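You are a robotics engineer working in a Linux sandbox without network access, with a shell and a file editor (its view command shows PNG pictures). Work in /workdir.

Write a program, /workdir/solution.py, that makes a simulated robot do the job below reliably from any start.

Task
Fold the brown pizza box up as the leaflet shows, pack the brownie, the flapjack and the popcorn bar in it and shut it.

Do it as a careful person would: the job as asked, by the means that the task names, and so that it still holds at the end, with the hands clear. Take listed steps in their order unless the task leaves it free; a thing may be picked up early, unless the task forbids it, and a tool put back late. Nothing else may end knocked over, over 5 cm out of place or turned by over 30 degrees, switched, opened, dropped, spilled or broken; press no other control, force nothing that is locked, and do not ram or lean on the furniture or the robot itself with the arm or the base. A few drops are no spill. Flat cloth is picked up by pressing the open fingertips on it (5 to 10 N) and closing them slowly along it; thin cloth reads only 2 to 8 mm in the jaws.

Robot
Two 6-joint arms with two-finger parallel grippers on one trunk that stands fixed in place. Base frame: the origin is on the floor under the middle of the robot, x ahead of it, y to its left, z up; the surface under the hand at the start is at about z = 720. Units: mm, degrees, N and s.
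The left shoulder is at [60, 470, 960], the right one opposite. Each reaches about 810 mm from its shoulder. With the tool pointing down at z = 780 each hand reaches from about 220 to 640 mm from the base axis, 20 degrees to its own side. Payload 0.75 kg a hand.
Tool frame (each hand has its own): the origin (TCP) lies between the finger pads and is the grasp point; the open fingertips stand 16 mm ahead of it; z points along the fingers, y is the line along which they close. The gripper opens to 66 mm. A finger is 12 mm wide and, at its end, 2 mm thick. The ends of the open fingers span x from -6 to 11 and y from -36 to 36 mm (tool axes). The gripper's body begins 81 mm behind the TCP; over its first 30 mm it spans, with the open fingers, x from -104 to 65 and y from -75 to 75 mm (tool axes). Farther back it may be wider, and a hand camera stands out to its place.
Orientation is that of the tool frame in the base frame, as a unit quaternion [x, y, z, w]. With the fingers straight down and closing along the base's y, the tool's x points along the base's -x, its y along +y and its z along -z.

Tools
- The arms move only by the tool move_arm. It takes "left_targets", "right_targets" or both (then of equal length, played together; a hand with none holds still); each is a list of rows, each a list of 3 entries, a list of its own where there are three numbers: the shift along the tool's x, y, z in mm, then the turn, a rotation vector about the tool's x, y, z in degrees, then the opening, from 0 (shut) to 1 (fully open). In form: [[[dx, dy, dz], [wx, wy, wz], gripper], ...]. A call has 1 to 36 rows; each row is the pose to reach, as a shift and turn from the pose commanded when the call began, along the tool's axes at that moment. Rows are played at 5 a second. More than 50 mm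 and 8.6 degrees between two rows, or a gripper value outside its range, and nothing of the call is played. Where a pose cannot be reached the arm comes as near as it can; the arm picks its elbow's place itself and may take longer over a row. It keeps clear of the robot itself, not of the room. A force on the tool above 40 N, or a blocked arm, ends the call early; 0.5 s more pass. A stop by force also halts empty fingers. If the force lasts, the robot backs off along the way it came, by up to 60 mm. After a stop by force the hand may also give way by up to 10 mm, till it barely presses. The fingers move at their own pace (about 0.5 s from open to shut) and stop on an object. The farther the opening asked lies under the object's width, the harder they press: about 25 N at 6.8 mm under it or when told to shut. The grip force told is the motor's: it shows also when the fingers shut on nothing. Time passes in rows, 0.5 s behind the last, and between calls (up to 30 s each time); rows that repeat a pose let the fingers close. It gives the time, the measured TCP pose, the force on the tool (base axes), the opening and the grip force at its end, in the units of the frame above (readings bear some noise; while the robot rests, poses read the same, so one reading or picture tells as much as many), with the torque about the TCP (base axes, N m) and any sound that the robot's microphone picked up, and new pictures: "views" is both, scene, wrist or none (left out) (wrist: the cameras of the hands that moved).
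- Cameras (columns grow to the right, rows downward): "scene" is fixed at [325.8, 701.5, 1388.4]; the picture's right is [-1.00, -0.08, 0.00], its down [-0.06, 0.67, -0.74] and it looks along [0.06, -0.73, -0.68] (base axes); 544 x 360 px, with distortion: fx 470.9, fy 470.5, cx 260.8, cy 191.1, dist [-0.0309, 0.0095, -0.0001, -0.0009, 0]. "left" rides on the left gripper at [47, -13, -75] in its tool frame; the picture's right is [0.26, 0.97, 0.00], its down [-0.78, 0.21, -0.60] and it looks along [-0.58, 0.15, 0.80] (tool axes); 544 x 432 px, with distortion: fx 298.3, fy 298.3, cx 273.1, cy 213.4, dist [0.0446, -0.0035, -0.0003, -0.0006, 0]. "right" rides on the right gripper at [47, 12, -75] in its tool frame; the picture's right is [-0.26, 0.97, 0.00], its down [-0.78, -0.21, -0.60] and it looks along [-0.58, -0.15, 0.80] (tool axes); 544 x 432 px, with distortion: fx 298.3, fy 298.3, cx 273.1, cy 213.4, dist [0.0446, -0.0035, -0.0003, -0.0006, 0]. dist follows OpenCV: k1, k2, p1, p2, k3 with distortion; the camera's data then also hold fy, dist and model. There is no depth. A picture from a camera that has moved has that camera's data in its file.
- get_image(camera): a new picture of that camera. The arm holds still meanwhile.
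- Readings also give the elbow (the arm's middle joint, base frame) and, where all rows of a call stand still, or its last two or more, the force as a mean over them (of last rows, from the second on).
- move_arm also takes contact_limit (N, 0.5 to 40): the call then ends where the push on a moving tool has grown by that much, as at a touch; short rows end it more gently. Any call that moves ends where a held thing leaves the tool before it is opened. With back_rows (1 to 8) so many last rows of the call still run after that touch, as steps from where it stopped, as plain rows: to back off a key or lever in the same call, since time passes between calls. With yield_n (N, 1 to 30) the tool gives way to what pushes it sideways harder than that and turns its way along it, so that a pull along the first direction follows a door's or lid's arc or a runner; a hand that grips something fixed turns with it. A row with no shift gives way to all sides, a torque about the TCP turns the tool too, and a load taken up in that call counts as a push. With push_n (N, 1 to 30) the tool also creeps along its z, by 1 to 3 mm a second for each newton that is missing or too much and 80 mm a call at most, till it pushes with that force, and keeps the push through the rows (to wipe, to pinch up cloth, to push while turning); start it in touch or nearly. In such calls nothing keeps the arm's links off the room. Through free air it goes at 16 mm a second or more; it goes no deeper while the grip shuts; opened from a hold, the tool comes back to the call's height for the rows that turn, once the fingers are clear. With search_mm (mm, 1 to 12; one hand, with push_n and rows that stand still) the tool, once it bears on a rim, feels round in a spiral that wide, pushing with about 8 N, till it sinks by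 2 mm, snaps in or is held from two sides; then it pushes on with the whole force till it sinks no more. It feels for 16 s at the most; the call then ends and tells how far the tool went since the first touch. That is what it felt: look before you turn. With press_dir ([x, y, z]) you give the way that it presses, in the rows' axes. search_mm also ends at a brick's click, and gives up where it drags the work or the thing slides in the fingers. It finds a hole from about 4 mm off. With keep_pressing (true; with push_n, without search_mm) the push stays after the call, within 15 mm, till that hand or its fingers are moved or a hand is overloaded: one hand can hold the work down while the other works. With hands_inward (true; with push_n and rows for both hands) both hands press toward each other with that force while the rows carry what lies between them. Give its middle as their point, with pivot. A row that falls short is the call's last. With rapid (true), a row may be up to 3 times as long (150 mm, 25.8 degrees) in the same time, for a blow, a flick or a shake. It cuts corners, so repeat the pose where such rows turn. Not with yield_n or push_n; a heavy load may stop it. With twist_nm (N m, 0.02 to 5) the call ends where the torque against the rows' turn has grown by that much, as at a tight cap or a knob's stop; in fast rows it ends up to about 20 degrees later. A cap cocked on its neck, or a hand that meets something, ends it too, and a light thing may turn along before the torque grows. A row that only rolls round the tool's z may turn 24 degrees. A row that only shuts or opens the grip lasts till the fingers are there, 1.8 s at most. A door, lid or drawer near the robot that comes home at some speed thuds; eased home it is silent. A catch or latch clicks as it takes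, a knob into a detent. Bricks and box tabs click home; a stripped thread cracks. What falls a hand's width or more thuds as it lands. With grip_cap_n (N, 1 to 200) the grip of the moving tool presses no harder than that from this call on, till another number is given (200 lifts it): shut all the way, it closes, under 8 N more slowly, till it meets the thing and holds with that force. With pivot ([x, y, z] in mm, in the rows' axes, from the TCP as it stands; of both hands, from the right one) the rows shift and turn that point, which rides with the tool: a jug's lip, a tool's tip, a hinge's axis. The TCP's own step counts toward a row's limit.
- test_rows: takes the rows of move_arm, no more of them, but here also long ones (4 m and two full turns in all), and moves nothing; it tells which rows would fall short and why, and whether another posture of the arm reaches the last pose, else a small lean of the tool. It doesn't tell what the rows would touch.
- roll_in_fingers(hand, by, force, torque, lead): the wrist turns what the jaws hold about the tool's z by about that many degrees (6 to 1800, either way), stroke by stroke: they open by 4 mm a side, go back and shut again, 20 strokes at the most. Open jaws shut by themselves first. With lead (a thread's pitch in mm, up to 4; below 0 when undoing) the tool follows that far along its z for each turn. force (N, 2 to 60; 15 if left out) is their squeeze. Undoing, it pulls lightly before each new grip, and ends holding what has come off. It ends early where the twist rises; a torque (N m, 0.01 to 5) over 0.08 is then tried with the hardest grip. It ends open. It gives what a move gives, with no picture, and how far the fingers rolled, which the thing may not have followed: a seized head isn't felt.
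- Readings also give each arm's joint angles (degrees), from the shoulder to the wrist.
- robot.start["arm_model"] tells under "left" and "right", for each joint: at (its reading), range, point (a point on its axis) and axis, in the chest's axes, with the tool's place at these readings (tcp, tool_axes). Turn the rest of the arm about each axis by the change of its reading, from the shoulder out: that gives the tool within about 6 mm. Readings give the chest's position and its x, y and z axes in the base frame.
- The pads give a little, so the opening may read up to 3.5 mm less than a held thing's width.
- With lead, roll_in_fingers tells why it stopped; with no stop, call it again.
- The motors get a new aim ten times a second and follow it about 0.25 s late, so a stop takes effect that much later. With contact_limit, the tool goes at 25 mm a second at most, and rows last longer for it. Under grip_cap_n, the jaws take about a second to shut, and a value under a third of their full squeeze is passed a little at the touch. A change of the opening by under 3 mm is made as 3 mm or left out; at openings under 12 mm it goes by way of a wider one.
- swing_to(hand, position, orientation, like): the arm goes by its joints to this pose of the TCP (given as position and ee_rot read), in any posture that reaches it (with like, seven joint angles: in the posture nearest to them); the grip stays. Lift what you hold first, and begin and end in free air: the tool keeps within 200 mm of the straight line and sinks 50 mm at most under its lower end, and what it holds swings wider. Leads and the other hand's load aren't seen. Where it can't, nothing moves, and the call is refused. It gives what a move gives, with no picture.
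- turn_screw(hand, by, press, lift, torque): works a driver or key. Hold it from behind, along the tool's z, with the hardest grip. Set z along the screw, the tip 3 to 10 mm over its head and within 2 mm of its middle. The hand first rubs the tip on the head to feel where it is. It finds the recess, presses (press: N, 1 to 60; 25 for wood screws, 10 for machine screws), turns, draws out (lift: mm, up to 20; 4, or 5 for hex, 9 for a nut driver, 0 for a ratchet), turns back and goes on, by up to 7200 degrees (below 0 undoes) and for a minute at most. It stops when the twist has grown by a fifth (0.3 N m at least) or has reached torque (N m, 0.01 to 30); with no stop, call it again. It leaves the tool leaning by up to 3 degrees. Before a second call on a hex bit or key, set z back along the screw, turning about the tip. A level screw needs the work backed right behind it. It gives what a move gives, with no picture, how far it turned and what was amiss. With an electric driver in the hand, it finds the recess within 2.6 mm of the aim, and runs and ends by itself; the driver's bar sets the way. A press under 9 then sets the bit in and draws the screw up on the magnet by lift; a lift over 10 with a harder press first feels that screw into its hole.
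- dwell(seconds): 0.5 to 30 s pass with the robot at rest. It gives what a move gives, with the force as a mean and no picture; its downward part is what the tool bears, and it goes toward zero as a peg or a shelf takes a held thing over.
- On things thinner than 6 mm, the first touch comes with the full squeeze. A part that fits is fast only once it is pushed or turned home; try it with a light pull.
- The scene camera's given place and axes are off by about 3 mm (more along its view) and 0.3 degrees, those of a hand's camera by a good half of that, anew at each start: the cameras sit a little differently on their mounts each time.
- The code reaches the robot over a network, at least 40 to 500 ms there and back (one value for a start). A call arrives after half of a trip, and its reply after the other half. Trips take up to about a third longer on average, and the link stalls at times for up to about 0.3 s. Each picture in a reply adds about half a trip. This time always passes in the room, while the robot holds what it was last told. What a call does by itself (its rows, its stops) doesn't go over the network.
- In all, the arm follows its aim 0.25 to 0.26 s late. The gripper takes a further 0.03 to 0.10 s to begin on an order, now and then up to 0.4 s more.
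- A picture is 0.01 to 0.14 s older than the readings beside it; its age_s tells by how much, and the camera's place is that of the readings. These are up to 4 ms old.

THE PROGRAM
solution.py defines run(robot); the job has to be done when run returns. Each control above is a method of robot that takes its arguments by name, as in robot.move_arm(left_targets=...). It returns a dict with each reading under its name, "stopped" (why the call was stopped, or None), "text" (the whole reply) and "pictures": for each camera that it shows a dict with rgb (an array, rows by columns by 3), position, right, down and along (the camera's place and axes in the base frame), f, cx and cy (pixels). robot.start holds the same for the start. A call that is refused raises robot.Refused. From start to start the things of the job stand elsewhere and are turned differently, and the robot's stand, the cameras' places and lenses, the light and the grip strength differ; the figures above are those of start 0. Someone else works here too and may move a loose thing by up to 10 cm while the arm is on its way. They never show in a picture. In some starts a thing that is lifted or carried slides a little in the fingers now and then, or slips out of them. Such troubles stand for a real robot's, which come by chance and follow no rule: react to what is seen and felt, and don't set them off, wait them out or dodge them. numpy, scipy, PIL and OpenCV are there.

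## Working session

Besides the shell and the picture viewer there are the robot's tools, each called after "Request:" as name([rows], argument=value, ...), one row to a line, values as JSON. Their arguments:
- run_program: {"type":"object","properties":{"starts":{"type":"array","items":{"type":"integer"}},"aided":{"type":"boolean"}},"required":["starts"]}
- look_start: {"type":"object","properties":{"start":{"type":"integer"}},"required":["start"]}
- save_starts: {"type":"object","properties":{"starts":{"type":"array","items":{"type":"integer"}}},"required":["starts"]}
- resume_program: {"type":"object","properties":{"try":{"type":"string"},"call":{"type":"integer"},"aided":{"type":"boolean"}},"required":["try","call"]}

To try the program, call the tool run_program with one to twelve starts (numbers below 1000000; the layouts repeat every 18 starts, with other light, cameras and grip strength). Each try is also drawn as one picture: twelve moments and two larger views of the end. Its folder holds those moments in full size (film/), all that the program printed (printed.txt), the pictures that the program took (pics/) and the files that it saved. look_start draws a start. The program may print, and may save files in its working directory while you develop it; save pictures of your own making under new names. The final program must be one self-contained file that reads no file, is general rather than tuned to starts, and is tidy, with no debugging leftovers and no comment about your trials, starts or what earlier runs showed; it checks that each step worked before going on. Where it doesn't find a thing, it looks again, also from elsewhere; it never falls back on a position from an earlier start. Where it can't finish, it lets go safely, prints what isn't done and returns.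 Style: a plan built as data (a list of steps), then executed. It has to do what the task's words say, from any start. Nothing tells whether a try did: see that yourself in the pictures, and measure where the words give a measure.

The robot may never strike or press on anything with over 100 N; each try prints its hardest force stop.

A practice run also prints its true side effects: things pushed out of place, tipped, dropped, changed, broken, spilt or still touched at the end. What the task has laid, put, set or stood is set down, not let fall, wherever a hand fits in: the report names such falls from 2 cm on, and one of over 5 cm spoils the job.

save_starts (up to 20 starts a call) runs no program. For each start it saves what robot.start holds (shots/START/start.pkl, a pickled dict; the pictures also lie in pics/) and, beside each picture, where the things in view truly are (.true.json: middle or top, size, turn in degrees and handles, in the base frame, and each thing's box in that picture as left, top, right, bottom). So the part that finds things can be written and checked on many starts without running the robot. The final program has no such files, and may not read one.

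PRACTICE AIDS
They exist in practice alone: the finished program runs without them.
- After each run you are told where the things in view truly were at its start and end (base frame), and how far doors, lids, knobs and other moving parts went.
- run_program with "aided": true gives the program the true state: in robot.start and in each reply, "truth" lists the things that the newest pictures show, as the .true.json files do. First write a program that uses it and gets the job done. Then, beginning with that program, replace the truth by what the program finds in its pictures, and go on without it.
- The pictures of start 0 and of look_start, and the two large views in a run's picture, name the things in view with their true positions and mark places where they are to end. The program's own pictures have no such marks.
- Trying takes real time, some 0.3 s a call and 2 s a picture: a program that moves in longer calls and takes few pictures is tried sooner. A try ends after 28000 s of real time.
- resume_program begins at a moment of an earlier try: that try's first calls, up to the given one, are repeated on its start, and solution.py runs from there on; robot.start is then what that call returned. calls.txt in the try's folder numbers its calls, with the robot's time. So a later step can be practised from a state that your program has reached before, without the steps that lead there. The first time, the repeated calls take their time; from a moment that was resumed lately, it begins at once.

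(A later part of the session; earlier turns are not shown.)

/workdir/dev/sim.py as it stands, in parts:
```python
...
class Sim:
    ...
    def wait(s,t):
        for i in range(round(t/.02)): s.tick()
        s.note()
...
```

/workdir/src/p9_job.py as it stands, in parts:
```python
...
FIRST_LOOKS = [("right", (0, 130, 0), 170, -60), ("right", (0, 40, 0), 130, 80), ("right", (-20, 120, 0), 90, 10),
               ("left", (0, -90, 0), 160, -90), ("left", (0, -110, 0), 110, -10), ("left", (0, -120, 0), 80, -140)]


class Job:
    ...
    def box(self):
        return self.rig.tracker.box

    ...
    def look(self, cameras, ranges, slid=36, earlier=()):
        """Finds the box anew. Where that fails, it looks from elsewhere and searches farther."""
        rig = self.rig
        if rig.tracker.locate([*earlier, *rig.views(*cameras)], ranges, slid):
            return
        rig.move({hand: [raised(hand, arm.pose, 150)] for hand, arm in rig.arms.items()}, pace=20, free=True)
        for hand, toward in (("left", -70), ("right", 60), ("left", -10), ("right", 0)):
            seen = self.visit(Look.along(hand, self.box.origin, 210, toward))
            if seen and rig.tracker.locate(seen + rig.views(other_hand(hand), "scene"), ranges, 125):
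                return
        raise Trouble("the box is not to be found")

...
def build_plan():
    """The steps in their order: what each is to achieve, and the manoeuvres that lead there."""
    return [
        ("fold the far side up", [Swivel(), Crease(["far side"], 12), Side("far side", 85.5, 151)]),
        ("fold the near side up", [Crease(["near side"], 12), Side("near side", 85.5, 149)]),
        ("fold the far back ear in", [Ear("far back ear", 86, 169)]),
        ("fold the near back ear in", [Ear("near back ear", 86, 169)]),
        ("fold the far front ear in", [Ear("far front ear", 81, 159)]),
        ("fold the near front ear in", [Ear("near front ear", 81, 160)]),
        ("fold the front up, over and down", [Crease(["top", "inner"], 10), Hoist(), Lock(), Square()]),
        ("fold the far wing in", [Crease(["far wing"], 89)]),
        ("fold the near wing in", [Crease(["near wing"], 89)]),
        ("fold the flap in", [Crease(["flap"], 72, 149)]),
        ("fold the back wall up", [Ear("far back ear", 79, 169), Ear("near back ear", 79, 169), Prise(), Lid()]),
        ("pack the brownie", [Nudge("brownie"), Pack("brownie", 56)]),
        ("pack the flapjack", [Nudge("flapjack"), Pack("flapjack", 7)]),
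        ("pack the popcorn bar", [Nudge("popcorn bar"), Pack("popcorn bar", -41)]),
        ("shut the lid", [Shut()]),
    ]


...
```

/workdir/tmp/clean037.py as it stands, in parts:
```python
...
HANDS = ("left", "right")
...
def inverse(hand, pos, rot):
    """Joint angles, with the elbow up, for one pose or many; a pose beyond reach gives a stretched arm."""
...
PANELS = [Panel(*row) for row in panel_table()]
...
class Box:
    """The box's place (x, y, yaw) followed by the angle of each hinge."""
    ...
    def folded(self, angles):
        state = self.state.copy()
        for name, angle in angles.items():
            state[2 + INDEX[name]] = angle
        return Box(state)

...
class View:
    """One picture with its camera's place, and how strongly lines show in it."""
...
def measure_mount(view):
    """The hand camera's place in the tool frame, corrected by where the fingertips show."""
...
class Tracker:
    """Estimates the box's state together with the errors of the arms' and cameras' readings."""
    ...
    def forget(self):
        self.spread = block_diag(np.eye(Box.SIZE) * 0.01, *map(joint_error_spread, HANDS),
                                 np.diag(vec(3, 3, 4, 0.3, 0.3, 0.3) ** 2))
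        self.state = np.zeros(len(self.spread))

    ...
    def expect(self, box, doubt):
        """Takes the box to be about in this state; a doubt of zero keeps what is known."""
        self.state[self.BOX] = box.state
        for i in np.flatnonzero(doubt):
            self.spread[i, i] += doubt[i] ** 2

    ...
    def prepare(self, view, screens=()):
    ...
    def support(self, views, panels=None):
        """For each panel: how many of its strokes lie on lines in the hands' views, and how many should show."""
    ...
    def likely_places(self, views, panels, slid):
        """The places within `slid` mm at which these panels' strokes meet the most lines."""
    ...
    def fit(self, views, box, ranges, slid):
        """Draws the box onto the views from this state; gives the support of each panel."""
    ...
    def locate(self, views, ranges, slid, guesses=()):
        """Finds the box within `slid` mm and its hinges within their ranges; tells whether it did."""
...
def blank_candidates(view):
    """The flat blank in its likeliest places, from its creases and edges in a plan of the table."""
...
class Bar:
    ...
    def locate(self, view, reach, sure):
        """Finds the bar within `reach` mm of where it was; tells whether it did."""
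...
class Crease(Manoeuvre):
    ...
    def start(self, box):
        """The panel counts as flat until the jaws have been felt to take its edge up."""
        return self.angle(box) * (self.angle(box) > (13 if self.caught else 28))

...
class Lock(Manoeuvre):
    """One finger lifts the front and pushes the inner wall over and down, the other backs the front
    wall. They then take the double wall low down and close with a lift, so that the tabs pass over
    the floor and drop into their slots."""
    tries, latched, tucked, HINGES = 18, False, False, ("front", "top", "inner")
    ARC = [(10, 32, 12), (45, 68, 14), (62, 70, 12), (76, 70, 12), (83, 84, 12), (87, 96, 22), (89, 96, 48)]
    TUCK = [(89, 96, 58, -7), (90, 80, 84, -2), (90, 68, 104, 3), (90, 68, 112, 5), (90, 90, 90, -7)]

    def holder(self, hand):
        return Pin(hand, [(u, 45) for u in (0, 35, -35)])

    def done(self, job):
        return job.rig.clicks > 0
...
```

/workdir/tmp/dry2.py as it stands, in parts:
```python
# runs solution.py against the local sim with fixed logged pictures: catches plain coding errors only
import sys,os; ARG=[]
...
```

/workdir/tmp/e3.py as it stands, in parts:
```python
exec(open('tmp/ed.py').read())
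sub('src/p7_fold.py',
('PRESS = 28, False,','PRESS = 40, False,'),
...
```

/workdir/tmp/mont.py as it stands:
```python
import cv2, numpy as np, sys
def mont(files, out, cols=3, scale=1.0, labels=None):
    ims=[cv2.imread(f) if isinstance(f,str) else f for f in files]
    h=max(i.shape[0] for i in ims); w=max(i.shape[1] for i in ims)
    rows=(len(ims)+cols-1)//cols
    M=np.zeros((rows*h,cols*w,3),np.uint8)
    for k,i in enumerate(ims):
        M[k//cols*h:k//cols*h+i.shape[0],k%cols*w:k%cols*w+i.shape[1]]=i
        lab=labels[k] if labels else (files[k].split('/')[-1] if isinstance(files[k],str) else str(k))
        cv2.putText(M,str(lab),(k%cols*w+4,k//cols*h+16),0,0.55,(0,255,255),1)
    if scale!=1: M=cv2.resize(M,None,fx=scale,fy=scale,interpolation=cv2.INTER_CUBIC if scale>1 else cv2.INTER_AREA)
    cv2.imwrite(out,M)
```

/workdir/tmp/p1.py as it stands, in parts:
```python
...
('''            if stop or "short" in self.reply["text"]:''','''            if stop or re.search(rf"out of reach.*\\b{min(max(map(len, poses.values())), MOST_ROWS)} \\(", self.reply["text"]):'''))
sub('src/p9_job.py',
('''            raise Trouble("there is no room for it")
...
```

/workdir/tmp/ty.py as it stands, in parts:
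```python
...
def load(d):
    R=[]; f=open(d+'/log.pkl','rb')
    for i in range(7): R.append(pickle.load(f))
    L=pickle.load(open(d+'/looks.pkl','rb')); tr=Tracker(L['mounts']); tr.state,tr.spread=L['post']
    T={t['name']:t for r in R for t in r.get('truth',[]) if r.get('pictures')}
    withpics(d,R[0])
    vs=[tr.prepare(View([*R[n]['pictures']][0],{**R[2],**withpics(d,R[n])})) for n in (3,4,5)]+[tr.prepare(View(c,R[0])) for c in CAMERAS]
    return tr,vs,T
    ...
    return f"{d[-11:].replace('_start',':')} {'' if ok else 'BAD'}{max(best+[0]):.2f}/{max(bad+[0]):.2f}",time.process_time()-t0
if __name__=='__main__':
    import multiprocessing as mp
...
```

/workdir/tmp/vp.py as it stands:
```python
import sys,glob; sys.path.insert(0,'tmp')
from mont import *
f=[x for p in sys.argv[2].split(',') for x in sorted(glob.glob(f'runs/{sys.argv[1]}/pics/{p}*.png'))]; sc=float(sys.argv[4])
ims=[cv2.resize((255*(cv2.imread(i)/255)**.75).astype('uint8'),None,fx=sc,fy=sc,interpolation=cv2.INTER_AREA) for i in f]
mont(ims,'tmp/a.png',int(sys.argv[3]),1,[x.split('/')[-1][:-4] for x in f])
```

View /workdir/tmp/a.png

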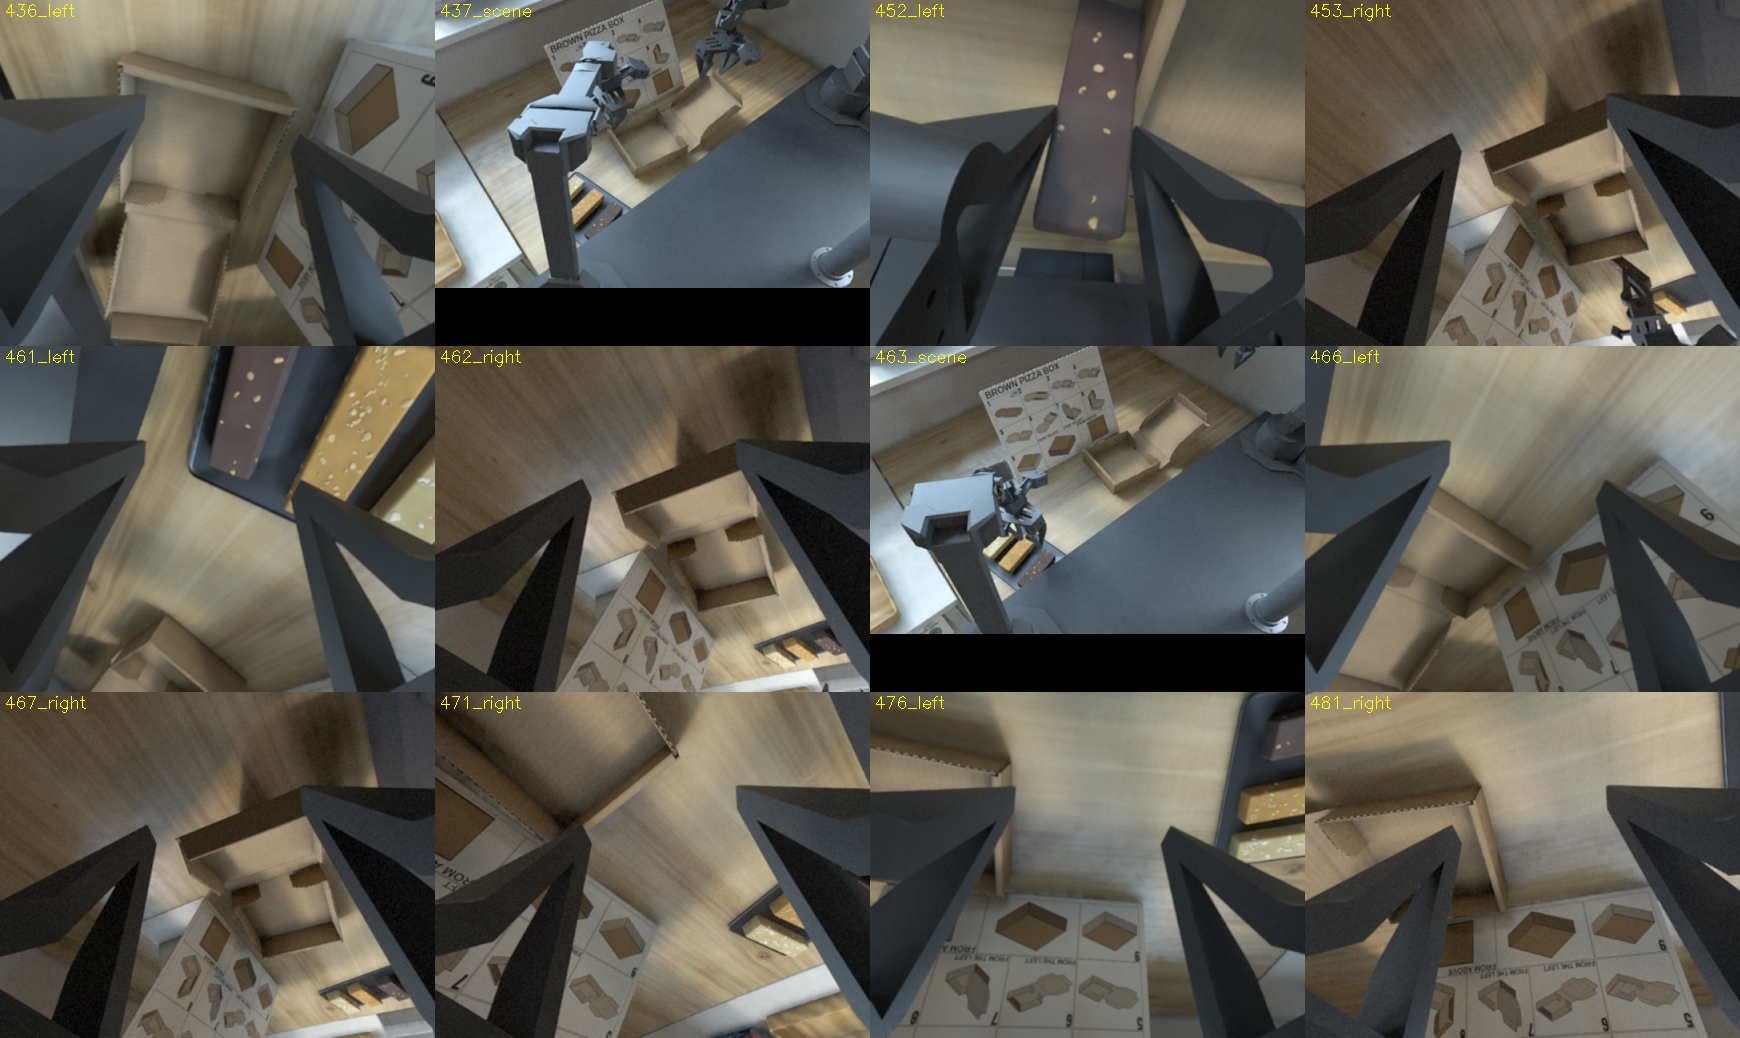

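```bash
cd /workdir; grep -v 'move_arm$\|get_image$' runs/037_start113/calls.txt | cut -c1-140 | head -40; cat tmp/base.py | cut -c1-250; ls -t tmp/*.py | head -40 | tr '\n' ' '
```

```text
1 1.3 s swing_to
2 2.4 s swing_to
357 925.8 s swing_to
359 930.6 s swing_to
372 953.7 s swing_to
374 958.5 s swing_to
387 980.8 s swing_to
389 985.6 s swing_to
402 1009.0 s swing_to
404 1013.8 s swing_to
417 1036.0 s swing_to
419 1040.8 s swing_to
432 1063.1 s swing_to
434 1067.9 s swing_to
447 1090.6 s swing_to
449 1095.4 s swing_to
463 1125.6 s swing_to
465 1130.4 s swing_to
479 1162.5 s swing_to
481 1167.3 s swing_to
495 1197.8 s swing_to
497 1202.6 s swing_to
510 1225.6 s swing_to
512 1230.4 s swing_to
525 1253.3 s swing_to
527 1258.1 s swing_to
540 1281.3 s swing_to
542 1286.1 s swing_to
555 1308.5 s swing_to
557 1313.2 s swing_to
570 1341.0 s swing_to
572 1345.8 s swing_to
585 1369.0 s swing_to
587 1373.8 s swing_to
633 1493.4 s swing_to
635 1496.8 s swing_to
import glob,pickle,sys,time
sys.path.insert(0,'/workdir/tmp')
for f in sorted(glob.glob('/workdir/src/p*.py')): exec(compile(open(f).read(),f,'exec'))
from mont import mont
np.set_printoptions(precision=2,suppress=True,linewidth=220)
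def loadall(p):
    L=[]
    with open(p,'rb') as f:
        while 1:
            try: L.append(pickle.load(f))
            except EOFError: return L
CEN={'front wall':(0,-116.2),'wall top':(0,-144.2),'right side':(111.1,0),'left side':(-111.1,0),'inner wall':(0,-171.5),'back wall':(0,116.3),'lid':(0,227.4),'':(0,0),'left front ear':(-111,-117.6),'right front ear':(111,-117.6),'left back ear':(-11
def flat_truth(things):
    T={t['name'][16:]:t for t in things if t['name'].startswith('brown p')}
    a=np.array([complex(*CEN[k]) for k in CEN if k in T]); b=np.array([complex(*T[k]['centre'][:2]) for k in CEN if k in T])
    yaw=np.angle(((b-b.mean())*np.conj(a-a.mean())).sum()); t=b.mean()-a.mean()*np.exp(1j*yaw); return vec(t.real,t.imag,np.degrees(yaw)%360)
def overlay(tr,v,box=None,sc=1):
    im=cv2.resize((255*(v.rgb[...,::-1]/255)**.75).astype('uint8'),None,fx=sc,fy=sc,interpolation=cv2.INTER_CUBIC); ch,m,px,dark=tr.strokes_in(v,box or tr.box)
    if len(ch):
        for p,c in zip(px,v.peaks(px,dark)): cv2.line(im,*(((p[0,[2,-3]]+.5)*sc-.5)*16).astype(int).tolist(),(0,int(255*c),int(255*(1-c))),1,cv2.LINE_AA,4)
    return im
def rundir(n): return sorted(glob.glob(f'/workdir/runs/{n}*'))[-1]
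def withpics(d,r):
    for c,p in r['pictures'].items(): p['rgb']=cv2.imread(glob.glob(f"{d}/{c}_{r['n']:03d}_*.jpg")[0])[...,::-1]
    return r
def tracker_at(r):
    t=Tracker(r['track'][2]); t.state=r['track'][0].copy(); t.spread=r['track'][1].astype(float); return t
tmp/vp.py tmp/clean037.py tmp/clean.py tmp/m13.py tmp/q11.py tmp/e3.py tmp/cs2.py tmp/cs.py tmp/ty.py tmp/q10.py tmp/lk2.py tmp/pre.py tmp/x6.py tmp/q9.py tmp/lk.py tmp/q8.py tmp/q6.py tmp/q7.py tmp/q5.py tmp/q4.py tmp/st.py tmp/bm.py tmp/q3.py tmp/q2.py tmp/q1.py tmp/bb3.py tmp/body.py tmp/loc2.py tmp/bb2.py tmp/bb.py tmp/jump.py tmp/x1.py tmp/p4_keep.py tmp/e1.py tmp/p1.py tmp/cr.py tmp/e2.py tmp/s1.py tmp/dry2.py tmp/pk.py 
```

Request:
save_starts(starts=[115])

```text
shots/115: start.pkl, pics/000_scene.true.json, pics/000_right.true.json, pics/000_left.true.json
```

```bash
cd /workdir; ls runs/037_start115/pics/*.png | xargs -n1 basename | sed 's/.png//; s/_left/L/; s/_right/R/; s/_scene/S/' | head -30 | tr '\n' ' '; echo; ls runs/037_start113/pics/*.png | xargs -n1 basename | sed 's/.png//; s/_left/L/; s/_right/R/; s/_scene/S/' | awk '$1+0>370 && $1+0<720' | tr '\n' ' '; sed -n 343,376p runs/037_start113/calls.txt | tr '\n' '|'; sed -n '/^def places_around/,/^def blank_cand/p' src/p4_track.py; sed -n '/def chart/,/def likeness/p' src/p3_view.py
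```

```text
000L 000R 000S 003R 004L 005S 009R 010L 011S 014R 015S 018R 020R 023L 024S 027L 028R 029S 035L 038L 042R 050R 051S 055R 056L 067L 068R 069S 074R 082R 
381L 382R 383S 386R 387L 396L 397R 398S 401R 402L 411L 412R 413S 416R 417L 426L 427R 428S 431R 432L 441L 442R 443S 446R 447L 456L 457R 458S 461R 462L 471L 472R 473S 476R 477L 486L 487R 488S 492R 493L 502L 503R 504S 508R 509L 518L 519R 520S 524R 525L 534L 535R 536S 539R 540L 549L 550R 551S 554R 555L 564L 565R 566S 569R 570L 579L 580R 581S 584R 585L 594L 595R 596S 599R 600L 609L 610R 611S 614R 615L 624L 625R 626S 630R 634R 635S 639R 640L 648L 649R 650S 654R 655L 672L 673R 674S 676L 680L 681S 684R 690R 692R 693S 695R 701R 703R 704S 707R 711R 712S 714R 343 900.6 s move_arm|344 903.1 s move_arm|345 903.2 s get_image|346 903.5 s get_image|347 903.9 s get_image|348 907.0 s move_arm|349 908.5 s move_arm|350 908.7 s get_image|351 909.0 s get_image|352 911.2 s move_arm|353 913.3 s move_arm|354 915.2 s move_arm|355 920.5 s move_arm|356 924.9 s move_arm|357 925.8 s swing_to|358 929.7 s move_arm|359 930.6 s swing_to|360 930.8 s get_image|361 931.0 s get_image|362 931.3 s get_image|363 934.6 s move_arm|364 936.3 s move_arm|365 936.5 s get_image|366 936.8 s get_image|367 938.9 s move_arm|368 941.0 s move_arm|369 943.4 s move_arm|370 948.4 s move_arm|371 952.7 s move_arm|372 953.7 s swing_to|373 957.6 s move_arm|374 958.5 s swing_to|375 958.7 s get_image|376 959.0 s get_image|def places_around(middle, reach, swing, step, turn_step):
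    """A grid of places (x, y, yaw)."""
    shifts, turns = (np.arange(-(most // by), most // by + 1) * by for most, by in ((reach, step), (swing, turn_step)))
    places = block(shifts, shifts, turns)
    return middle + places[np.hypot(places[:, 0], places[:, 1]) <= reach]


def place_scores(measure, points, places):
    """The sum of a measure over a thing's points, with the thing in each place on the table."""
    scores = np.zeros(len(places))
    for yaw in np.unique(places[:, 2]):
        which = places[:, 2] == yaw
        origins = places[which] * (1, 1, 0) + TABLE_Z * Z
        scores[which] = measure(origins.reshape(-1, *[1] * (points.ndim - 1), 3) + points @ turn(Z, yaw).T).sum(1)
    return scores


def best_apart(places, scores, weights, apart, count):
    picked, scores = [], scores.copy()
    for _ in range(count):
        picked.append(places[scores.argmax()])
        scores[np.linalg.norm((places - picked[-1]) * weights, axis=1) < apart] = -np.inf
    return picked


def blank_candidates(view):
    def chart(self, tolerance):
        """For twelve directions, at half size: how much likelier a line runs near a pixel than around it."""
        if 0 not in self.charts:
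            small = cv2.resize(np.dstack([*self.slopes, self.bends[0]]), None, fx=0.5, fy=0.5)
            layers = []
            for nx, ny in ((-sin(angle), cos(angle)) for angle in range(0, 180, 15)):
                brush = cv2.warpAffine(np.ones((1, 7), np.float32),
                                       np.array([[ny, nx, 3 - 3 * ny], [-nx, ny, 3 + 3 * nx]]), (7, 7))
                mix = block_diag(np.kron([[nx], [ny]], np.eye(3)), [[nx * nx], [2 * nx * ny], [ny * ny]])
                lines = cv2.filter2D(small @ mix.astype(np.float32), -1, brush / brush.sum())
                level = np.maximum(np.sqrt((lines * lines) @ np.float32([1, 1, 1, 0])), lines[..., 3])
                layers.append(conviction(np.maximum(level - 0.7 * cv2.blur(level, (7, 7)), 0) * 1.3))
            self.charts[0] = np.array(layers) * self.clear[::2, ::2]
        if tolerance not in self.charts:
            size, clear = 2 * tolerance - 1, self.clear[::2, ::2].astype(np.float32)
            near = [cv2.GaussianBlur(cv2.dilate(layer, np.ones((size, size))), (0, 0), 0.3 + 0.4 * tolerance) * clear
                    for layer in self.charts[0]]
            around = cv2.blur(clear, (41, 41)) + 1e-3
            self.charts[tolerance] = np.array([(layer - cv2.blur(layer, (41, 41)) / around - 0.1) * clear
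                                               for layer in near])
        return self.charts[tolerance]

    def evidence(self, ends, slack):
        """What the chart says for short lines (..., 2, 3), which may lie off by `slack` mm."""
        pixels = self.project(ends).astype(np.float32)
        scale = self.lens[0, 0] / np.linalg.norm(ends.reshape(-1, 3)[::7] - self.eye, axis=1).mean()
        chart = self.chart(int(np.clip(round(0.5 + slack * scale / 2), 1, 5)))
        along, middle = pixels[..., 1, :] - pixels[..., 0, :], (pixels[..., 1, :] + pixels[..., 0, :] + 1) / 4
        direction = np.round(np.arctan2(along[..., 1], along[..., 0]) * 12 / np.pi).astype(int) % 12
        column, row = (np.clip(middle[..., k], 0, chart.shape[2 - k] - 1).astype(int) for k in (0, 1))
        return chart[direction, row, column]

    def likeness(self, points, colour, spread):
```

```bash
cd /workdir; cat > tmp/r115.py <<'E'
exec(open('tmp/base.py').read())
import json
S=pickle.load(open('shots/115/start.pkl','rb')); D='runs/037_start115/pics/'
NOM={h:View(h,S).mount for h in HANDS}
def pic(n):
    f=glob.glob(f'{D}{n:03d}_*.png')[0]; p=json.load(open(f[:-3]+'json')); p['rgb']=cv2.imread(f)[...,::-1]; return f.split('_')[-1][:-4],p
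def joints(n):
    h,p=pic(n); v=View(h,{**S,'pictures':{h:p}}); rot=v.axes@NOM[h][1].T; return h,inverse(h,v.eye-rot@NOM[h][0],rot)
def views(tr,*ns,ctx=()):
    J=dict(joints(n) for n in (*ctx,*ns) if pic(n)[0]!='scene'); out=[]
    for n in ns:
        h,p=pic(n); v=View(h,{**S,'pictures':{h:p}}); v.joints={**v.joints,**J,**(dict([joints(n)]) if h in HANDS else {})}; out.append(tr.prepare(v))
    return out
tr=Tracker({h:measure_mount(View(h,S)) for h in HANDS})
def rep(ok,vs): print(ok,tr.box.state[:3],tr.support(vs).sum(1),[tr.support([v]).sum(1) for v in vs if v.name in HANDS])
if __name__=='__main__':
    v=views(tr,3,ctx=(4,)); rep(tr.locate(v,{},10,blank_candidates(v[0])),v)
    for ns,c in (((9,11),(10,)),((14,15),(10,)),((18,),(10,)),((20,),(10,)),((23,24),(20,)),((27,),(28,)),((35,),(28,)),((38,),(28,))):
        v=views(tr,*ns,ctx=c)
        if ns[0]==9: tr.forget(); v=v[:1]; rep(tr.locate(v,{},10,blank_candidates(v[0])),v)
        else: rep(tr.locate(v,{},.1),v)
    print(tr.state[Box.SIZE:])
    A={p.name:90 for p in PANELS[1:]}; A.update(back=28,lid=2,flap=80); A['near wing']=A['far wing']=94
    tr.expect(Box(np.r_[375,-30,180,np.zeros(14)]).folded(A),np.r_[0,0,0,np.ones(14)])
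    v=views(tr,433,434,436,437); rep(tr.locate(v,{'back':(0,87),'lid':(-2,30)},50),v); print(tr.state)
    pickle.dump((tr.state,tr.spread),open('tmp/t115.pkl','wb')); st=tr.state.copy(),tr.spread.copy()
    for ns in ((466,467,468),(471,472,473),(476,477,478),(481,482,483)):
        tr.state,tr.spread=st[0].copy(),st[1].copy(); v=views(tr,*ns)
        print([b.state[:3] for b in tr.likely_places(v,np.ones(15,bool),125)]); rep(tr.locate(v,{},125),v)
        tr.state,tr.spread=st[0].copy(),st[1].copy(); tr.fit(v,Box(np.r_[370,-126.5,174,st[0][3:17]]),{},125); rep('truth',v)
E
time python3 tmp/r115.py
```

```text
False [0. 0. 0.] [0. 0.] [array([0., 0.])]
True [295.32  24.77 152.73] [84.77 97.  ] [array([84.77, 97.  ])]
True [303.46  33.83 148.96] [39.22 48.  ] [array([39.22, 48.  ])]
True [304.87  33.78 148.97] [ 96.15 118.  ] [array([ 96.15, 118.  ])]
True [305.64  33.46 149.04] [60.03 66.  ] [array([60.03, 66.  ])]
False [305.64  33.46 149.04] [ 31.41 134.  ] [array([ 31.41, 134.  ])]
True [306.64  32.64 148.95] [102. 119.] [array([102., 119.])]
True [309.49  31.46 148.59] [131.57 151.  ] [array([131.57, 151.  ])]
False [309.49  31.46 148.59] [5.5 8. ] [array([5.5, 8. ])]
[ 1.38 -0.75  0.7  -3.95 -2.17 -3.66 -0.2  -0.36  0.14  0.9  -3.36  0.5   2.87 -0.83 -0.79  0.1  -0.34  0.05]
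False [375. -30. 180.] [ 43.63 314.  ] [array([ 12.64, 104.  ]), array([ 4.14, 56.  ]), array([ 26.84, 154.  ])]
[375.   -30.   180.    90.    90.    90.    28.     2.    80.    90.    90.    90.    94.    90.    90.    90.    94.     1.38  -0.75   0.7   -3.95  -2.17  -3.66  -0.2   -0.36   0.14   0.9   -3.36   0.5    2.87  -0.83
  -0.79   0.1   -0.34   0.05]
[array([ 380.37, -121.31,  172.68]), array([ 375.  , -126.69,  177.56]), array([ 391.11, -126.69,  170.23])]
True [ 377.35 -124.53  173.82] [245.85 288.  ] [array([101.03, 114.  ]), array([144.82, 174.  ])]
truth [ 377.94 -124.58  173.68] [239.91 293.  ] [array([ 90.32, 110.  ]), array([149.59, 183.  ])]
[array([ 380.37, -121.31,  175.12]), array([ 385.74, -126.69,  170.23]), array([ 375.  , -132.06,  175.12])]
True [ 377.92 -123.4   173.72] [180.94 210.  ] [array([47.62, 55.  ]), array([133.32, 155.  ])]
truth [ 377.81 -123.85  173.2 ] [155.91 206.  ] [array([44.64, 52.  ]), array([111.27, 154.  ])]
[array([ 375.  , -121.31,  172.68]), array([ 380.37, -132.06,  172.68]), array([ 380.37, -110.57,  172.68])]
True [ 377.48 -124.37  173.7 ] [194.01 228.  ] [array([45.56, 51.  ]), array([148.46, 177.  ])]
truth [ 377.4 -124.3  173.9] [183.52 224.  ] [array([37.45, 45.  ]), array([146.07, 179.  ])]
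[array([ 380.37, -121.31,  175.12]), array([ 385.74, -126.69,  170.23]), array([ 385.74, -132.06,  177.56])]
True [ 379.26 -124.87  173.68] [206.26 247.  ] [array([ 82.86, 102.  ]), array([123.4, 145. ])]
truth [ 372.55 -124.4   173.32] [150.55 241.  ] [array([56.26, 99.  ]), array([ 94.29, 142.  ])]
real	1m11.759s
user	1m11.912s
sys	0m3.671s
```

```bash
cd /workdir; python3 tmp/vp.py 037_start113 '36[0-9],381,382,387,402,600,615,624,630,640,648' 5 0.65
```

```text
(no output)
```

View /workdir/tmp/a.png

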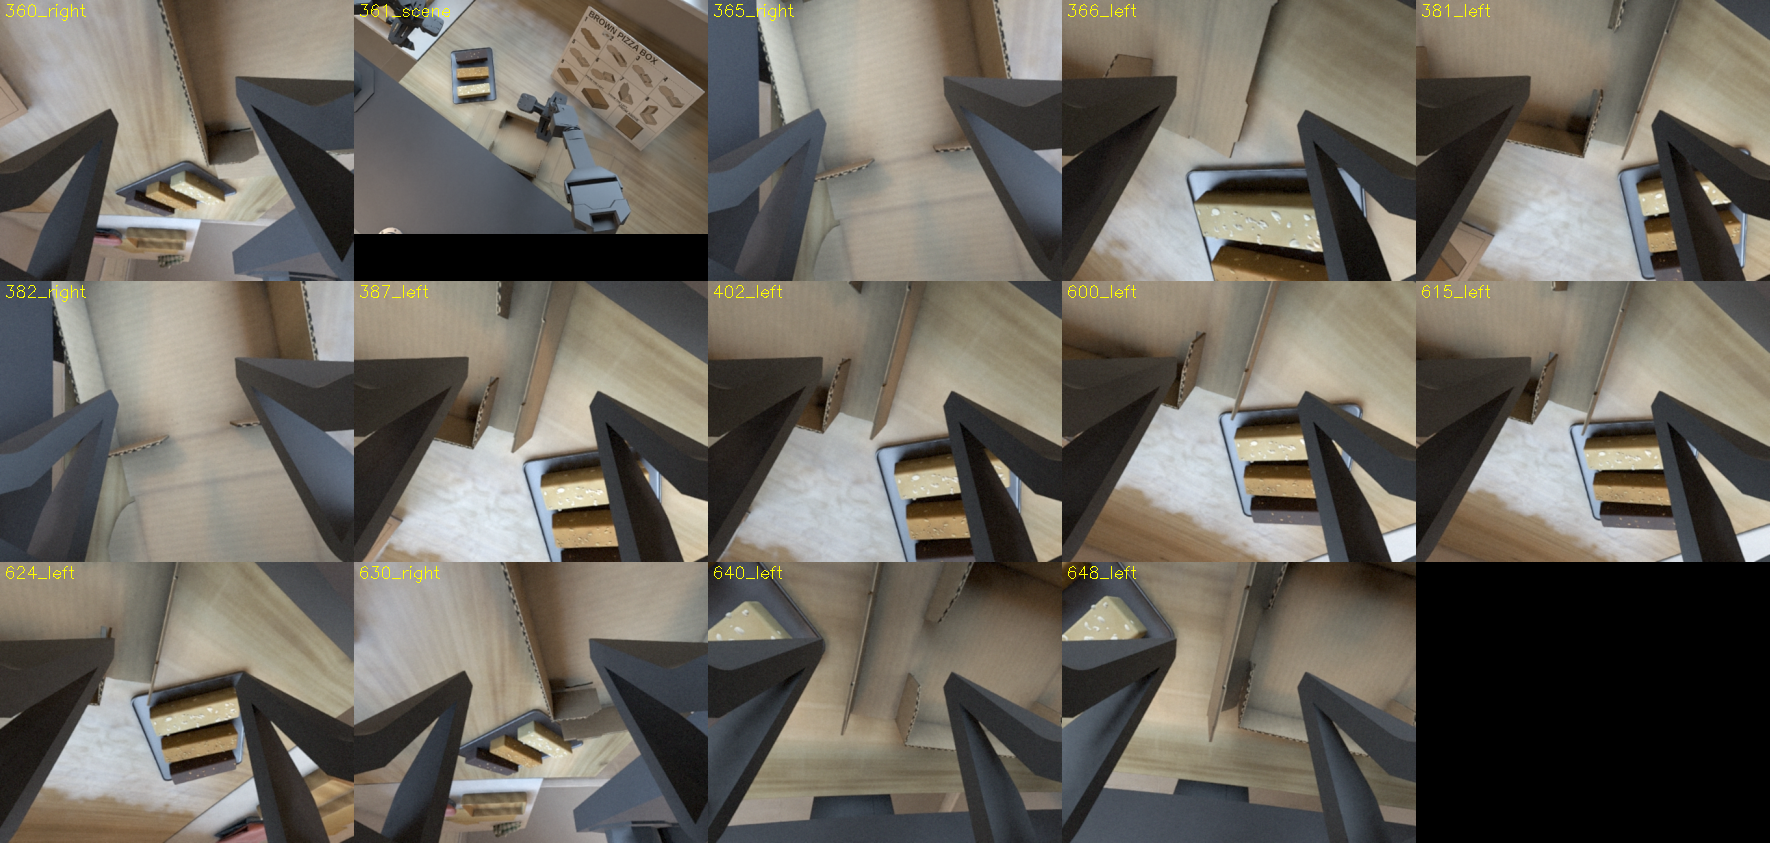

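```bash
cd /workdir; cat > tmp/r115b.py <<'E'
__name__='x'; exec(open('tmp/r115.py').read())
import os; cv2.setNumThreads(1)
tr.state,tr.spread=pickle.load(open('tmp/t115.pkl','rb'))
v=views(tr,433,436,437); rep(tr.locate(v,{},125),v); print(tr.state[:17],flush=True)
for ns in ((466,467,468),(471,472,473),(476,477,478),(481,482,483)):
  for slid in (125,220):
    if os.fork()==0:
        t=time.time(); v=views(tr,*ns); ok=tr.locate(v,{},slid); print(ns,slid,round(time.time()-t),end=' '); rep(ok,v); sys.stdout.flush(); os._exit(0)
for _ in range(8): os.wait()
E
time python3 tmp/r115b.py; nproc
```

```text
True [372.32  44.7  171.36] [222.75 276.  ] [array([80.38, 96.  ]), array([142.37, 180.  ])]
[372.32  44.7  171.36  87.95  88.77  88.67  26.81   1.04  78.52  89.9   86.56  91.55  93.18  93.09  87.58  89.79  95.21]
(476, 477, 478) 125 30 False [372.32  44.7  171.36] [ 41.8 253. ] [array([ 19.46, 109.  ]), array([ 22.34, 144.  ])]
(466, 467, 468) 125 31 False [372.32  44.7  171.36] [ 49.98 250.  ] [array([ 23.69, 124.  ]), array([ 26.29, 126.  ])]
(471, 472, 473) 125 35 False [372.32  44.7  171.36] [ 54.88 284.  ] [array([ 18.94, 114.  ]), array([ 35.94, 170.  ])]
(481, 482, 483) 125 35 False [372.32  44.7  171.36] [ 62.4 286. ] [array([ 20.23, 114.  ]), array([ 42.17, 172.  ])]
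(476, 477, 478) 220 39 True [ 378.22 -123.15  173.77] [186.82 223.  ] [array([41.26, 48.  ]), array([145.55, 175.  ])]
(466, 467, 468) 220 39 True [ 377.97 -124.46  173.88] [244.89 288.  ] [array([ 99.98, 113.  ]), array([144.9, 175. ])]
(481, 482, 483) 220 39 True [ 380.21 -124.47  173.73] [205.72 246.  ] [array([ 82.38, 101.  ]), array([123.34, 145.  ])]
(471, 472, 473) 220 40 True [ 379.39 -123.19  173.75] [181.87 211.  ] [array([48.12, 55.  ]), array([133.76, 156.  ])]
2
real	0m47.166s
user	1m18.716s
sys	0m7.314s
```

```bash
cd /workdir; python3 - <<'E'
import glob
def rep(f,a,b):
    s=open(f).read(); assert s.count(a)==1,(f,a); open(f,'w').write(s.replace(a,b))
rep('src/p9_job.py','''("left", (0, -120, 0), 80, -140)]
''','''("left", (0, -120, 0), 80, -140)]
SEARCHES = [("left", -70, 125), ("right", 60, 220), ("left", -10, 125), ("right", 0, 220), ("left", -70, 300)]
''')
rep('src/p9_job.py','for hand, toward in (("left", -70), ("right", 60), ("left", -10), ("right", 0)):','for hand, toward, reach in SEARCHES:')
rep('src/p9_job.py','"scene"), ranges, 125):','"scene"), ranges, reach):')
rep('src/p7_fold.py','HINGES = 18, False','HINGES = 24, False')
s=''.join(open(f).read() for f in sorted(glob.glob('src/p*.py'))).rstrip()+'\n'
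open('solution.py','w').write(s); open('tmp/clean038.py','w').write(s)
E
diff tmp/clean037.py solution.py; python3 -c "import solution"
```

```text
1580c1580
<     tries, latched, tucked, HINGES = 18, False, False, ("front", "top", "inner")
---
>     tries, latched, tucked, HINGES = 24, False, False, ("front", "top", "inner")
2025a2026
> SEARCHES = [("left", -70, 125), ("right", 60, 220), ("left", -10, 125), ("right", 0, 220), ("left", -70, 300)]
2206c2207
<         for hand, toward in (("left", -70), ("right", 60), ("left", -10), ("right", 0)):
---
>         for hand, toward, reach in SEARCHES:
2208c2209
<             if seen and rig.tracker.locate(seen + rig.views(other_hand(hand), "scene"), ranges, 125):
---
>             if seen and rig.tracker.locate(seen + rig.views(other_hand(hand), "scene"), ranges, reach):
```

Request:
run_program(starts=[127,128,129,130,131,132,133,134,135,136], aided=false)

```text
start 127: the program ran to its end; ended at 1375 s after 576 calls; force stops 0; side effects: none; picture: runs/039_start127/film.png
truly, at the start (base frame, mm): brown pizza box middle [275.0, -86.0, 721.0], turned -162.0 degrees; brownie middle [420.0, 151.0, 736.0], turned -5.0 degrees; brown pizza box inside top [275.0, -88.0, 723.0], turned -162.0 degrees; flapjack middle [429.0, 220.0, 736.0], turned -9.0 degrees; popcorn bar middle [438.0, 290.0, 736.0], turned -6.0 degrees; brown pizza box front wall middle [238.0, 24.0, 721.0], turned to -0.0 degrees (shut 90.0, open 0.0); small baking tray middle [429.0, 220.0, 723.0], turned -7.0 degrees; brown pizza box wall top middle [230.0, 51.0, 721.0], turned to -0.0 degrees (shut 90.0, open 0.0); brown pizza box left side middle [380.0, -52.0, 721.0], turned to 0.0 degrees (shut 90.0, open 0.0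); brown pizza box left front ear middle [344.0, 60.0, 721.0], turned to -0.0 degrees (shut 90.0, open 0.0); brown pizza box inner wall middle [221.0, 77.0, 721.0], turned to 0.0 degrees (shut 90.0, open 0.0); brown pizza box right side middle [169.0, -121.0, 721.0], turned to 0.0 degrees (shut 90.0, open 0.0); brown pizza box back wall middle [311.0, -197.0, 721.0], turned to -0.0 degrees (shut 90.0, open 0.0); brown pizza box left back ear middle [416.0, -162.0, 721.0], turned to 0.0 degrees (shut 90.0, open 0.0); brown pizza box right back ear middle [205.0, -231.0, 721.0], turned to 0.0 degrees (shut 90.0, open 0.0); brown pizza box lid middle [345.0, -302.0, 721.0], turned to 0.0 degrees (shut 90.0, open 0.0)
truly, at the end (base frame, mm): brown pizza box inside top [376.0, -57.0, 723.0], turned -178.0 degrees; brown pizza box wall top middle [374.0, 33.0, 771.0], turned to 88.5 degrees (shut 90.0, open 0.0); brown pizza box lid flap middle [374.0, 25.0, 751.0], turned to 87.4 degrees (shut 90.0, open 0.0); brown pizza box front wall middle [373.0, 36.0, 746.0], turned to 89.4 degrees (shut 90.0, open 0.0); brown pizza box inner wall middle [374.0, 29.0, 747.0], turned to 90.7 degrees (shut 90.0, open 0.0); brown pizza box lid middle [377.0, -62.0, 771.0], turned to 92.2 degrees (shut 90.0, open 0.0); brown pizza box left lid wing middle [459.0, -56.0, 752.0], turned to 89.5 degrees (shut 90.0, open 0.0); brown pizza box right lid wing middle [295.0, -62.0, 752.0], turned to 92.2 degrees (shut 90.0, open 0.0); brown pizza box left side middle [462.0, -53.0, 746.0], turned to 91.5 degrees (shut 90.0, open 0.0); brown pizza box right side middle [290.0, -58.0, 746.0], turned to 89.9 degrees (shut 90.0, open 0.0); small baking tray middle [429.0, 220.0, 723.0], turned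 -7.0 degrees; brown pizza box back wall middle [379.0, -148.0, 746.0], turned to 87.4 degrees (shut 90.0, open 0.0); leaflet middle [654.0, -162.0, 853.0], turned -78.0 degrees
truly, parts that move: brown pizza box front wall turns from 90 (shut) to 0 (open) degrees: -0 at the start, -1 to 90.5 on the way, 89.4 at the end; brown pizza box wall top turns from 90 (shut) to 0 (open) degrees: -0 at the start, -0 to 97.9 on the way, 88.5 at the end; brown pizza box left side turns from 90 (shut) to 0 (open) degrees: 0 at the start, 0 to 158.9 on the way, 91.5 at the end; brown pizza box left front ear turns from 90 (shut) to 0 (open) degrees: -0 at the start, -72.1 to 159.1 on the way, 89.6 at the end; brown pizza box inner wall turns from 90 (shut) to 0 (open) degrees: 0 at the start, -1.2 to 107.4 on the way, 90.7 at the end; brown pizza box right side turns from 90 (shut) to 0 (open) degrees: 0 at the start, 0 to 157.9 on the way, 89.9 at the end; brown pizza box back wall turns from 90 (shut) to 0 (open) degrees: -0 at the start, -0.2 to 90.6 on the way, 87.4 at the end; brown pizza box left back ear turns from 90 (shut) to 0 (open) degrees: 0 at the start, -72.1 to 172 on the way, 92.3 at the end
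The box is folded, packed and shut.

start 128: the program ran to its end; ended at 1550 s after 626 calls; force stops 0; side effects: none; picture: runs/039_start128/film.png
truly, at the start (base frame, mm): brown pizza box middle [298.0, -31.0, 721.0], turned 176.0 degrees; brownie middle [450.0, 343.0, 736.0], turned 71.0 degrees; brown pizza box inside top [298.0, -33.0, 723.0], turned 176.0 degrees; flapjack middle [385.0, 369.0, 736.0], turned 67.0 degrees; popcorn bar middle [319.0, 394.0, 736.0], turned 70.0 degrees; brown pizza box left side middle [409.0, -39.0, 721.0], turned to 0.0 degrees (shut 90.0, open 0.0); brown pizza box front wall middle [306.0, 85.0, 721.0], turned to -0.0 degrees (shut 90.0, open 0.0); small baking tray middle [385.0, 369.0, 723.0], turned 69.0 degrees; brown pizza box left front ear middle [417.0, 79.0, 721.0], turned to -0.0 degrees (shut 90.0, open 0.0); brown pizza box wall top middle [308.0, 113.0, 721.0], turned to -0.0 degrees (shut 90.0, open 0.0); brown pizza box inner wall middle [309.0, 140.0, 721.0], turned to 0.0 degrees (shut 90.0, open 0.0); brown pizza box back wall middle [291.0, -147.0, 721.0], turned to -0.0 degrees (shut 90.0, open 0.0); brown pizza box left back ear middle [401.0, -154.0, 721.0], turned to 0.0 degrees (shut 90.0, open 0.0); brown pizza box right side middle [187.0, -24.0, 721.0], turned to 0.0 degrees (shut 90.0, open 0.0); brown pizza box right front ear middle [195.0, 93.0, 721.0], turned to -0.0 degrees (shut 90.0, open 0.0); leaflet middle [622.0, 17.0, 853.0], turned -98.0 degrees
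truly, at the end (base frame, mm): brown pizza box inside top [376.0, -53.0, 723.0], turned -178.0 degrees; brown pizza box wall top middle [372.0, 37.0, 771.0], turned to 85.1 degrees (shut 90.0, open 0.0); brown pizza box front wall middle [372.0, 40.0, 746.0], turned to 89.4 degrees (shut 90.0, open 0.0); brown pizza box lid flap middle [372.0, 29.0, 749.0], turned to 86.8 degrees (shut 90.0, open 0.0); brown pizza box inner wall middle [372.0, 33.0, 747.0], turned to 94.0 degrees (shut 90.0, open 0.0); brown pizza box lid middle [376.0, -59.0, 770.0], turned to 92.9 degrees (shut 90.0, open 0.0); brown pizza box left lid wing middle [458.0, -52.0, 751.0], turned to 91.0 degrees (shut 90.0, open 0.0); brown pizza box right lid wing middle [295.0, -59.0, 751.0], turned to 92.6 degrees (shut 90.0, open 0.0); brown pizza box left side middle [462.0, -48.0, 746.0], turned to 91.4 degrees (shut 90.0, open 0.0); brown pizza box right side middle [289.0, -55.0, 746.0], turned to 89.6 degrees (shut 90.0, open 0.0); brown pizza box back wall middle [380.0, -144.0, 746.0], turned to 87.5 degrees (shut 90.0, open 0.0); leaflet middle [622.0, 17.0, 853.0], turned -98.0 degrees; small baking tray middle [385.0, 369.0, 723.0], turned 69.0 degrees
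truly, parts that move: brown pizza box left side turns from 90 (shut) to 0 (open) degrees: 0 at the start, 0 to 147.3 on the way, 91.4 at the end; brown pizza box front wall turns from 90 (shut) to 0 (open) degrees: -0 at the start, -0.2 to 90.5 on the way, 89.4 at the end; brown pizza box left front ear turns from 90 (shut) to 0 (open) degrees: -0 at the start, -30 to 161.2 on the way, 89.6 at the end; brown pizza box wall top turns from 90 (shut) to 0 (open) degrees: -0 at the start, -0 to 98.2 on the way, 85.1 at the end; brown pizza box inner wall turns from 90 (shut) to 0 (open) degrees: 0 at the start, 0 to 107 on the way, 94 at the end; brown pizza box back wall turns from 90 (shut) to 0 (open) degrees: -0 at the start, -0.4 to 90.6 on the way, 87.5 at the end; brown pizza box left back ear turns from 90 (shut) to 0 (open) degrees: 0 at the start, -30 to 172 on the way, 92.3 at the end; brown pizza box right side turns from 90 (shut) to 0 (open) degrees: 0 at the start, 0 to 147.2 on the way, 89.6 at the end
The box is folded, packed and shut.

start 129: the program ran to its end; ended at 1209 s after 501 calls; force stops 0; side effects: none; picture: runs/039_start129/film.png
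truly, at the start (base frame, mm): brown pizza box middle [330.0, -104.0, 721.0], turned 158.0 degrees; brownie middle [428.0, 330.0, 736.0], turned -155.0 degrees; brown pizza box inside top [330.0, -106.0, 723.0], turned 158.0 degrees; flapjack middle [456.0, 265.0, 736.0], turned -159.0 degrees; popcorn bar middle [484.0, 201.0, 736.0], turned -156.0 degrees; brown pizza box front wall middle [374.0, 3.0, 721.0], turned to -0.0 degrees (shut 90.0, open 0.0); brown pizza box wall top middle [384.0, 29.0, 721.0], turned to -0.0 degrees (shut 90.0, open 0.0); brown pizza box inner wall middle [395.0, 55.0, 721.0], turned to -0.0 degrees (shut 90.0, open 0.0); brown pizza box right side middle [227.0, -63.0, 721.0], turned to -0.0 degrees (shut 90.0, open 0.0); brown pizza box left side middle [433.0, -146.0, 721.0], turned to -0.0 degrees (shut 90.0, open 0.0); brown pizza box right front ear middle [271.0, 46.0, 721.0], turned to -0.0 degrees (shut 90.0, open 0.0); brown pizza box left front ear middle [477.0, -37.0, 721.0], turned to -0.0 degrees (shut 90.0, open 0.0); small baking tray middle [456.0, 265.0, 723.0], turned -157.0 degrees; brown pizza box back wall middle [287.0, -212.0, 721.0], turned to -0.0 degrees (shut 90.0, open 0.0); brown pizza box right back ear middle [184.0, -170.0, 721.0], turned to 0.0 degrees (shut 90.0, open 0.0); brown pizza box left back ear middle [390.0, -253.0, 721.0], turned to 0.0 degrees (shut 90.0, open 0.0)
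truly, at the end (base frame, mm): brown pizza box inside top [400.0, -42.0, 723.0], turned -180.0 degrees; brown pizza box wall top middle [400.0, 48.0, 771.0], turned to 86.6 degrees (shut 90.0, open 0.0); brown pizza box front wall middle [400.0, 52.0, 746.0], turned to 89.4 degrees (shut 90.0, open 0.0); brown pizza box inner wall middle [400.0, 45.0, 747.0], turned to 92.5 degrees (shut 90.0, open 0.0); brown pizza box lid flap middle [400.0, 40.0, 747.0], turned to 86.3 degrees (shut 90.0, open 0.0); brown pizza box lid middle [400.0, -47.0, 769.0], turned to 93.5 degrees (shut 90.0, open 0.0); brown pizza box left lid wing middle [481.0, -44.0, 750.0], turned to 92.9 degrees (shut 90.0, open 0.0); brown pizza box right lid wing middle [319.0, -45.0, 750.0], turned to 92.7 degrees (shut 90.0, open 0.0); brown pizza box left side middle [486.0, -40.0, 746.0], turned to 91.3 degrees (shut 90.0, open 0.0); brown pizza box right side middle [313.0, -40.0, 746.0], turned to 89.6 degrees (shut 90.0, open 0.0); brown pizza box back wall middle [400.0, -133.0, 746.0], turned to 87.6 degrees (shut 90.0, open 0.0); small baking tray middle [456.0, 265.0, 723.0], turned -157.0 degrees; leaflet middle [697.0, -142.0, 853.0], turned -91.0 degrees
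truly, parts that move: brown pizza box front wall turns from 90 (shut) to 0 (open) degrees: -0 at the start, -0.2 to 90.6 on the way, 89.4 at the end; brown pizza box wall top turns from 90 (shut) to 0 (open) degrees: -0 at the start, -0.1 to 97.9 on the way, 86.6 at the end; brown pizza box inner wall turns from 90 (shut) to 0 (open) degrees: -0 at the start, -0 to 109.5 on the way, 92.5 at the end; brown pizza box right side turns from 90 (shut) to 0 (open) degrees: -0 at the start, -0 to 148 on the way, 89.6 at the end; brown pizza box left side turns from 90 (shut) to 0 (open) degrees: -0 at the start, -0 to 146.2 on the way, 91.3 at the end; brown pizza box right front ear turns from 90 (shut) to 0 (open) degrees: -0 at the start, -33.4 to 165 on the way, 89.6 at the end; brown pizza box left front ear turns from 90 (shut) to 0 (open) degrees: -0 at the start, -27.8 to 161.4 on the way, 89.6 at the end; brown pizza box back wall turns from 90 (shut) to 0 (open) degrees: -0 at the start, -0.5 to 90.6 on the way, 87.6 at the end
The box is folded, packed and shut.

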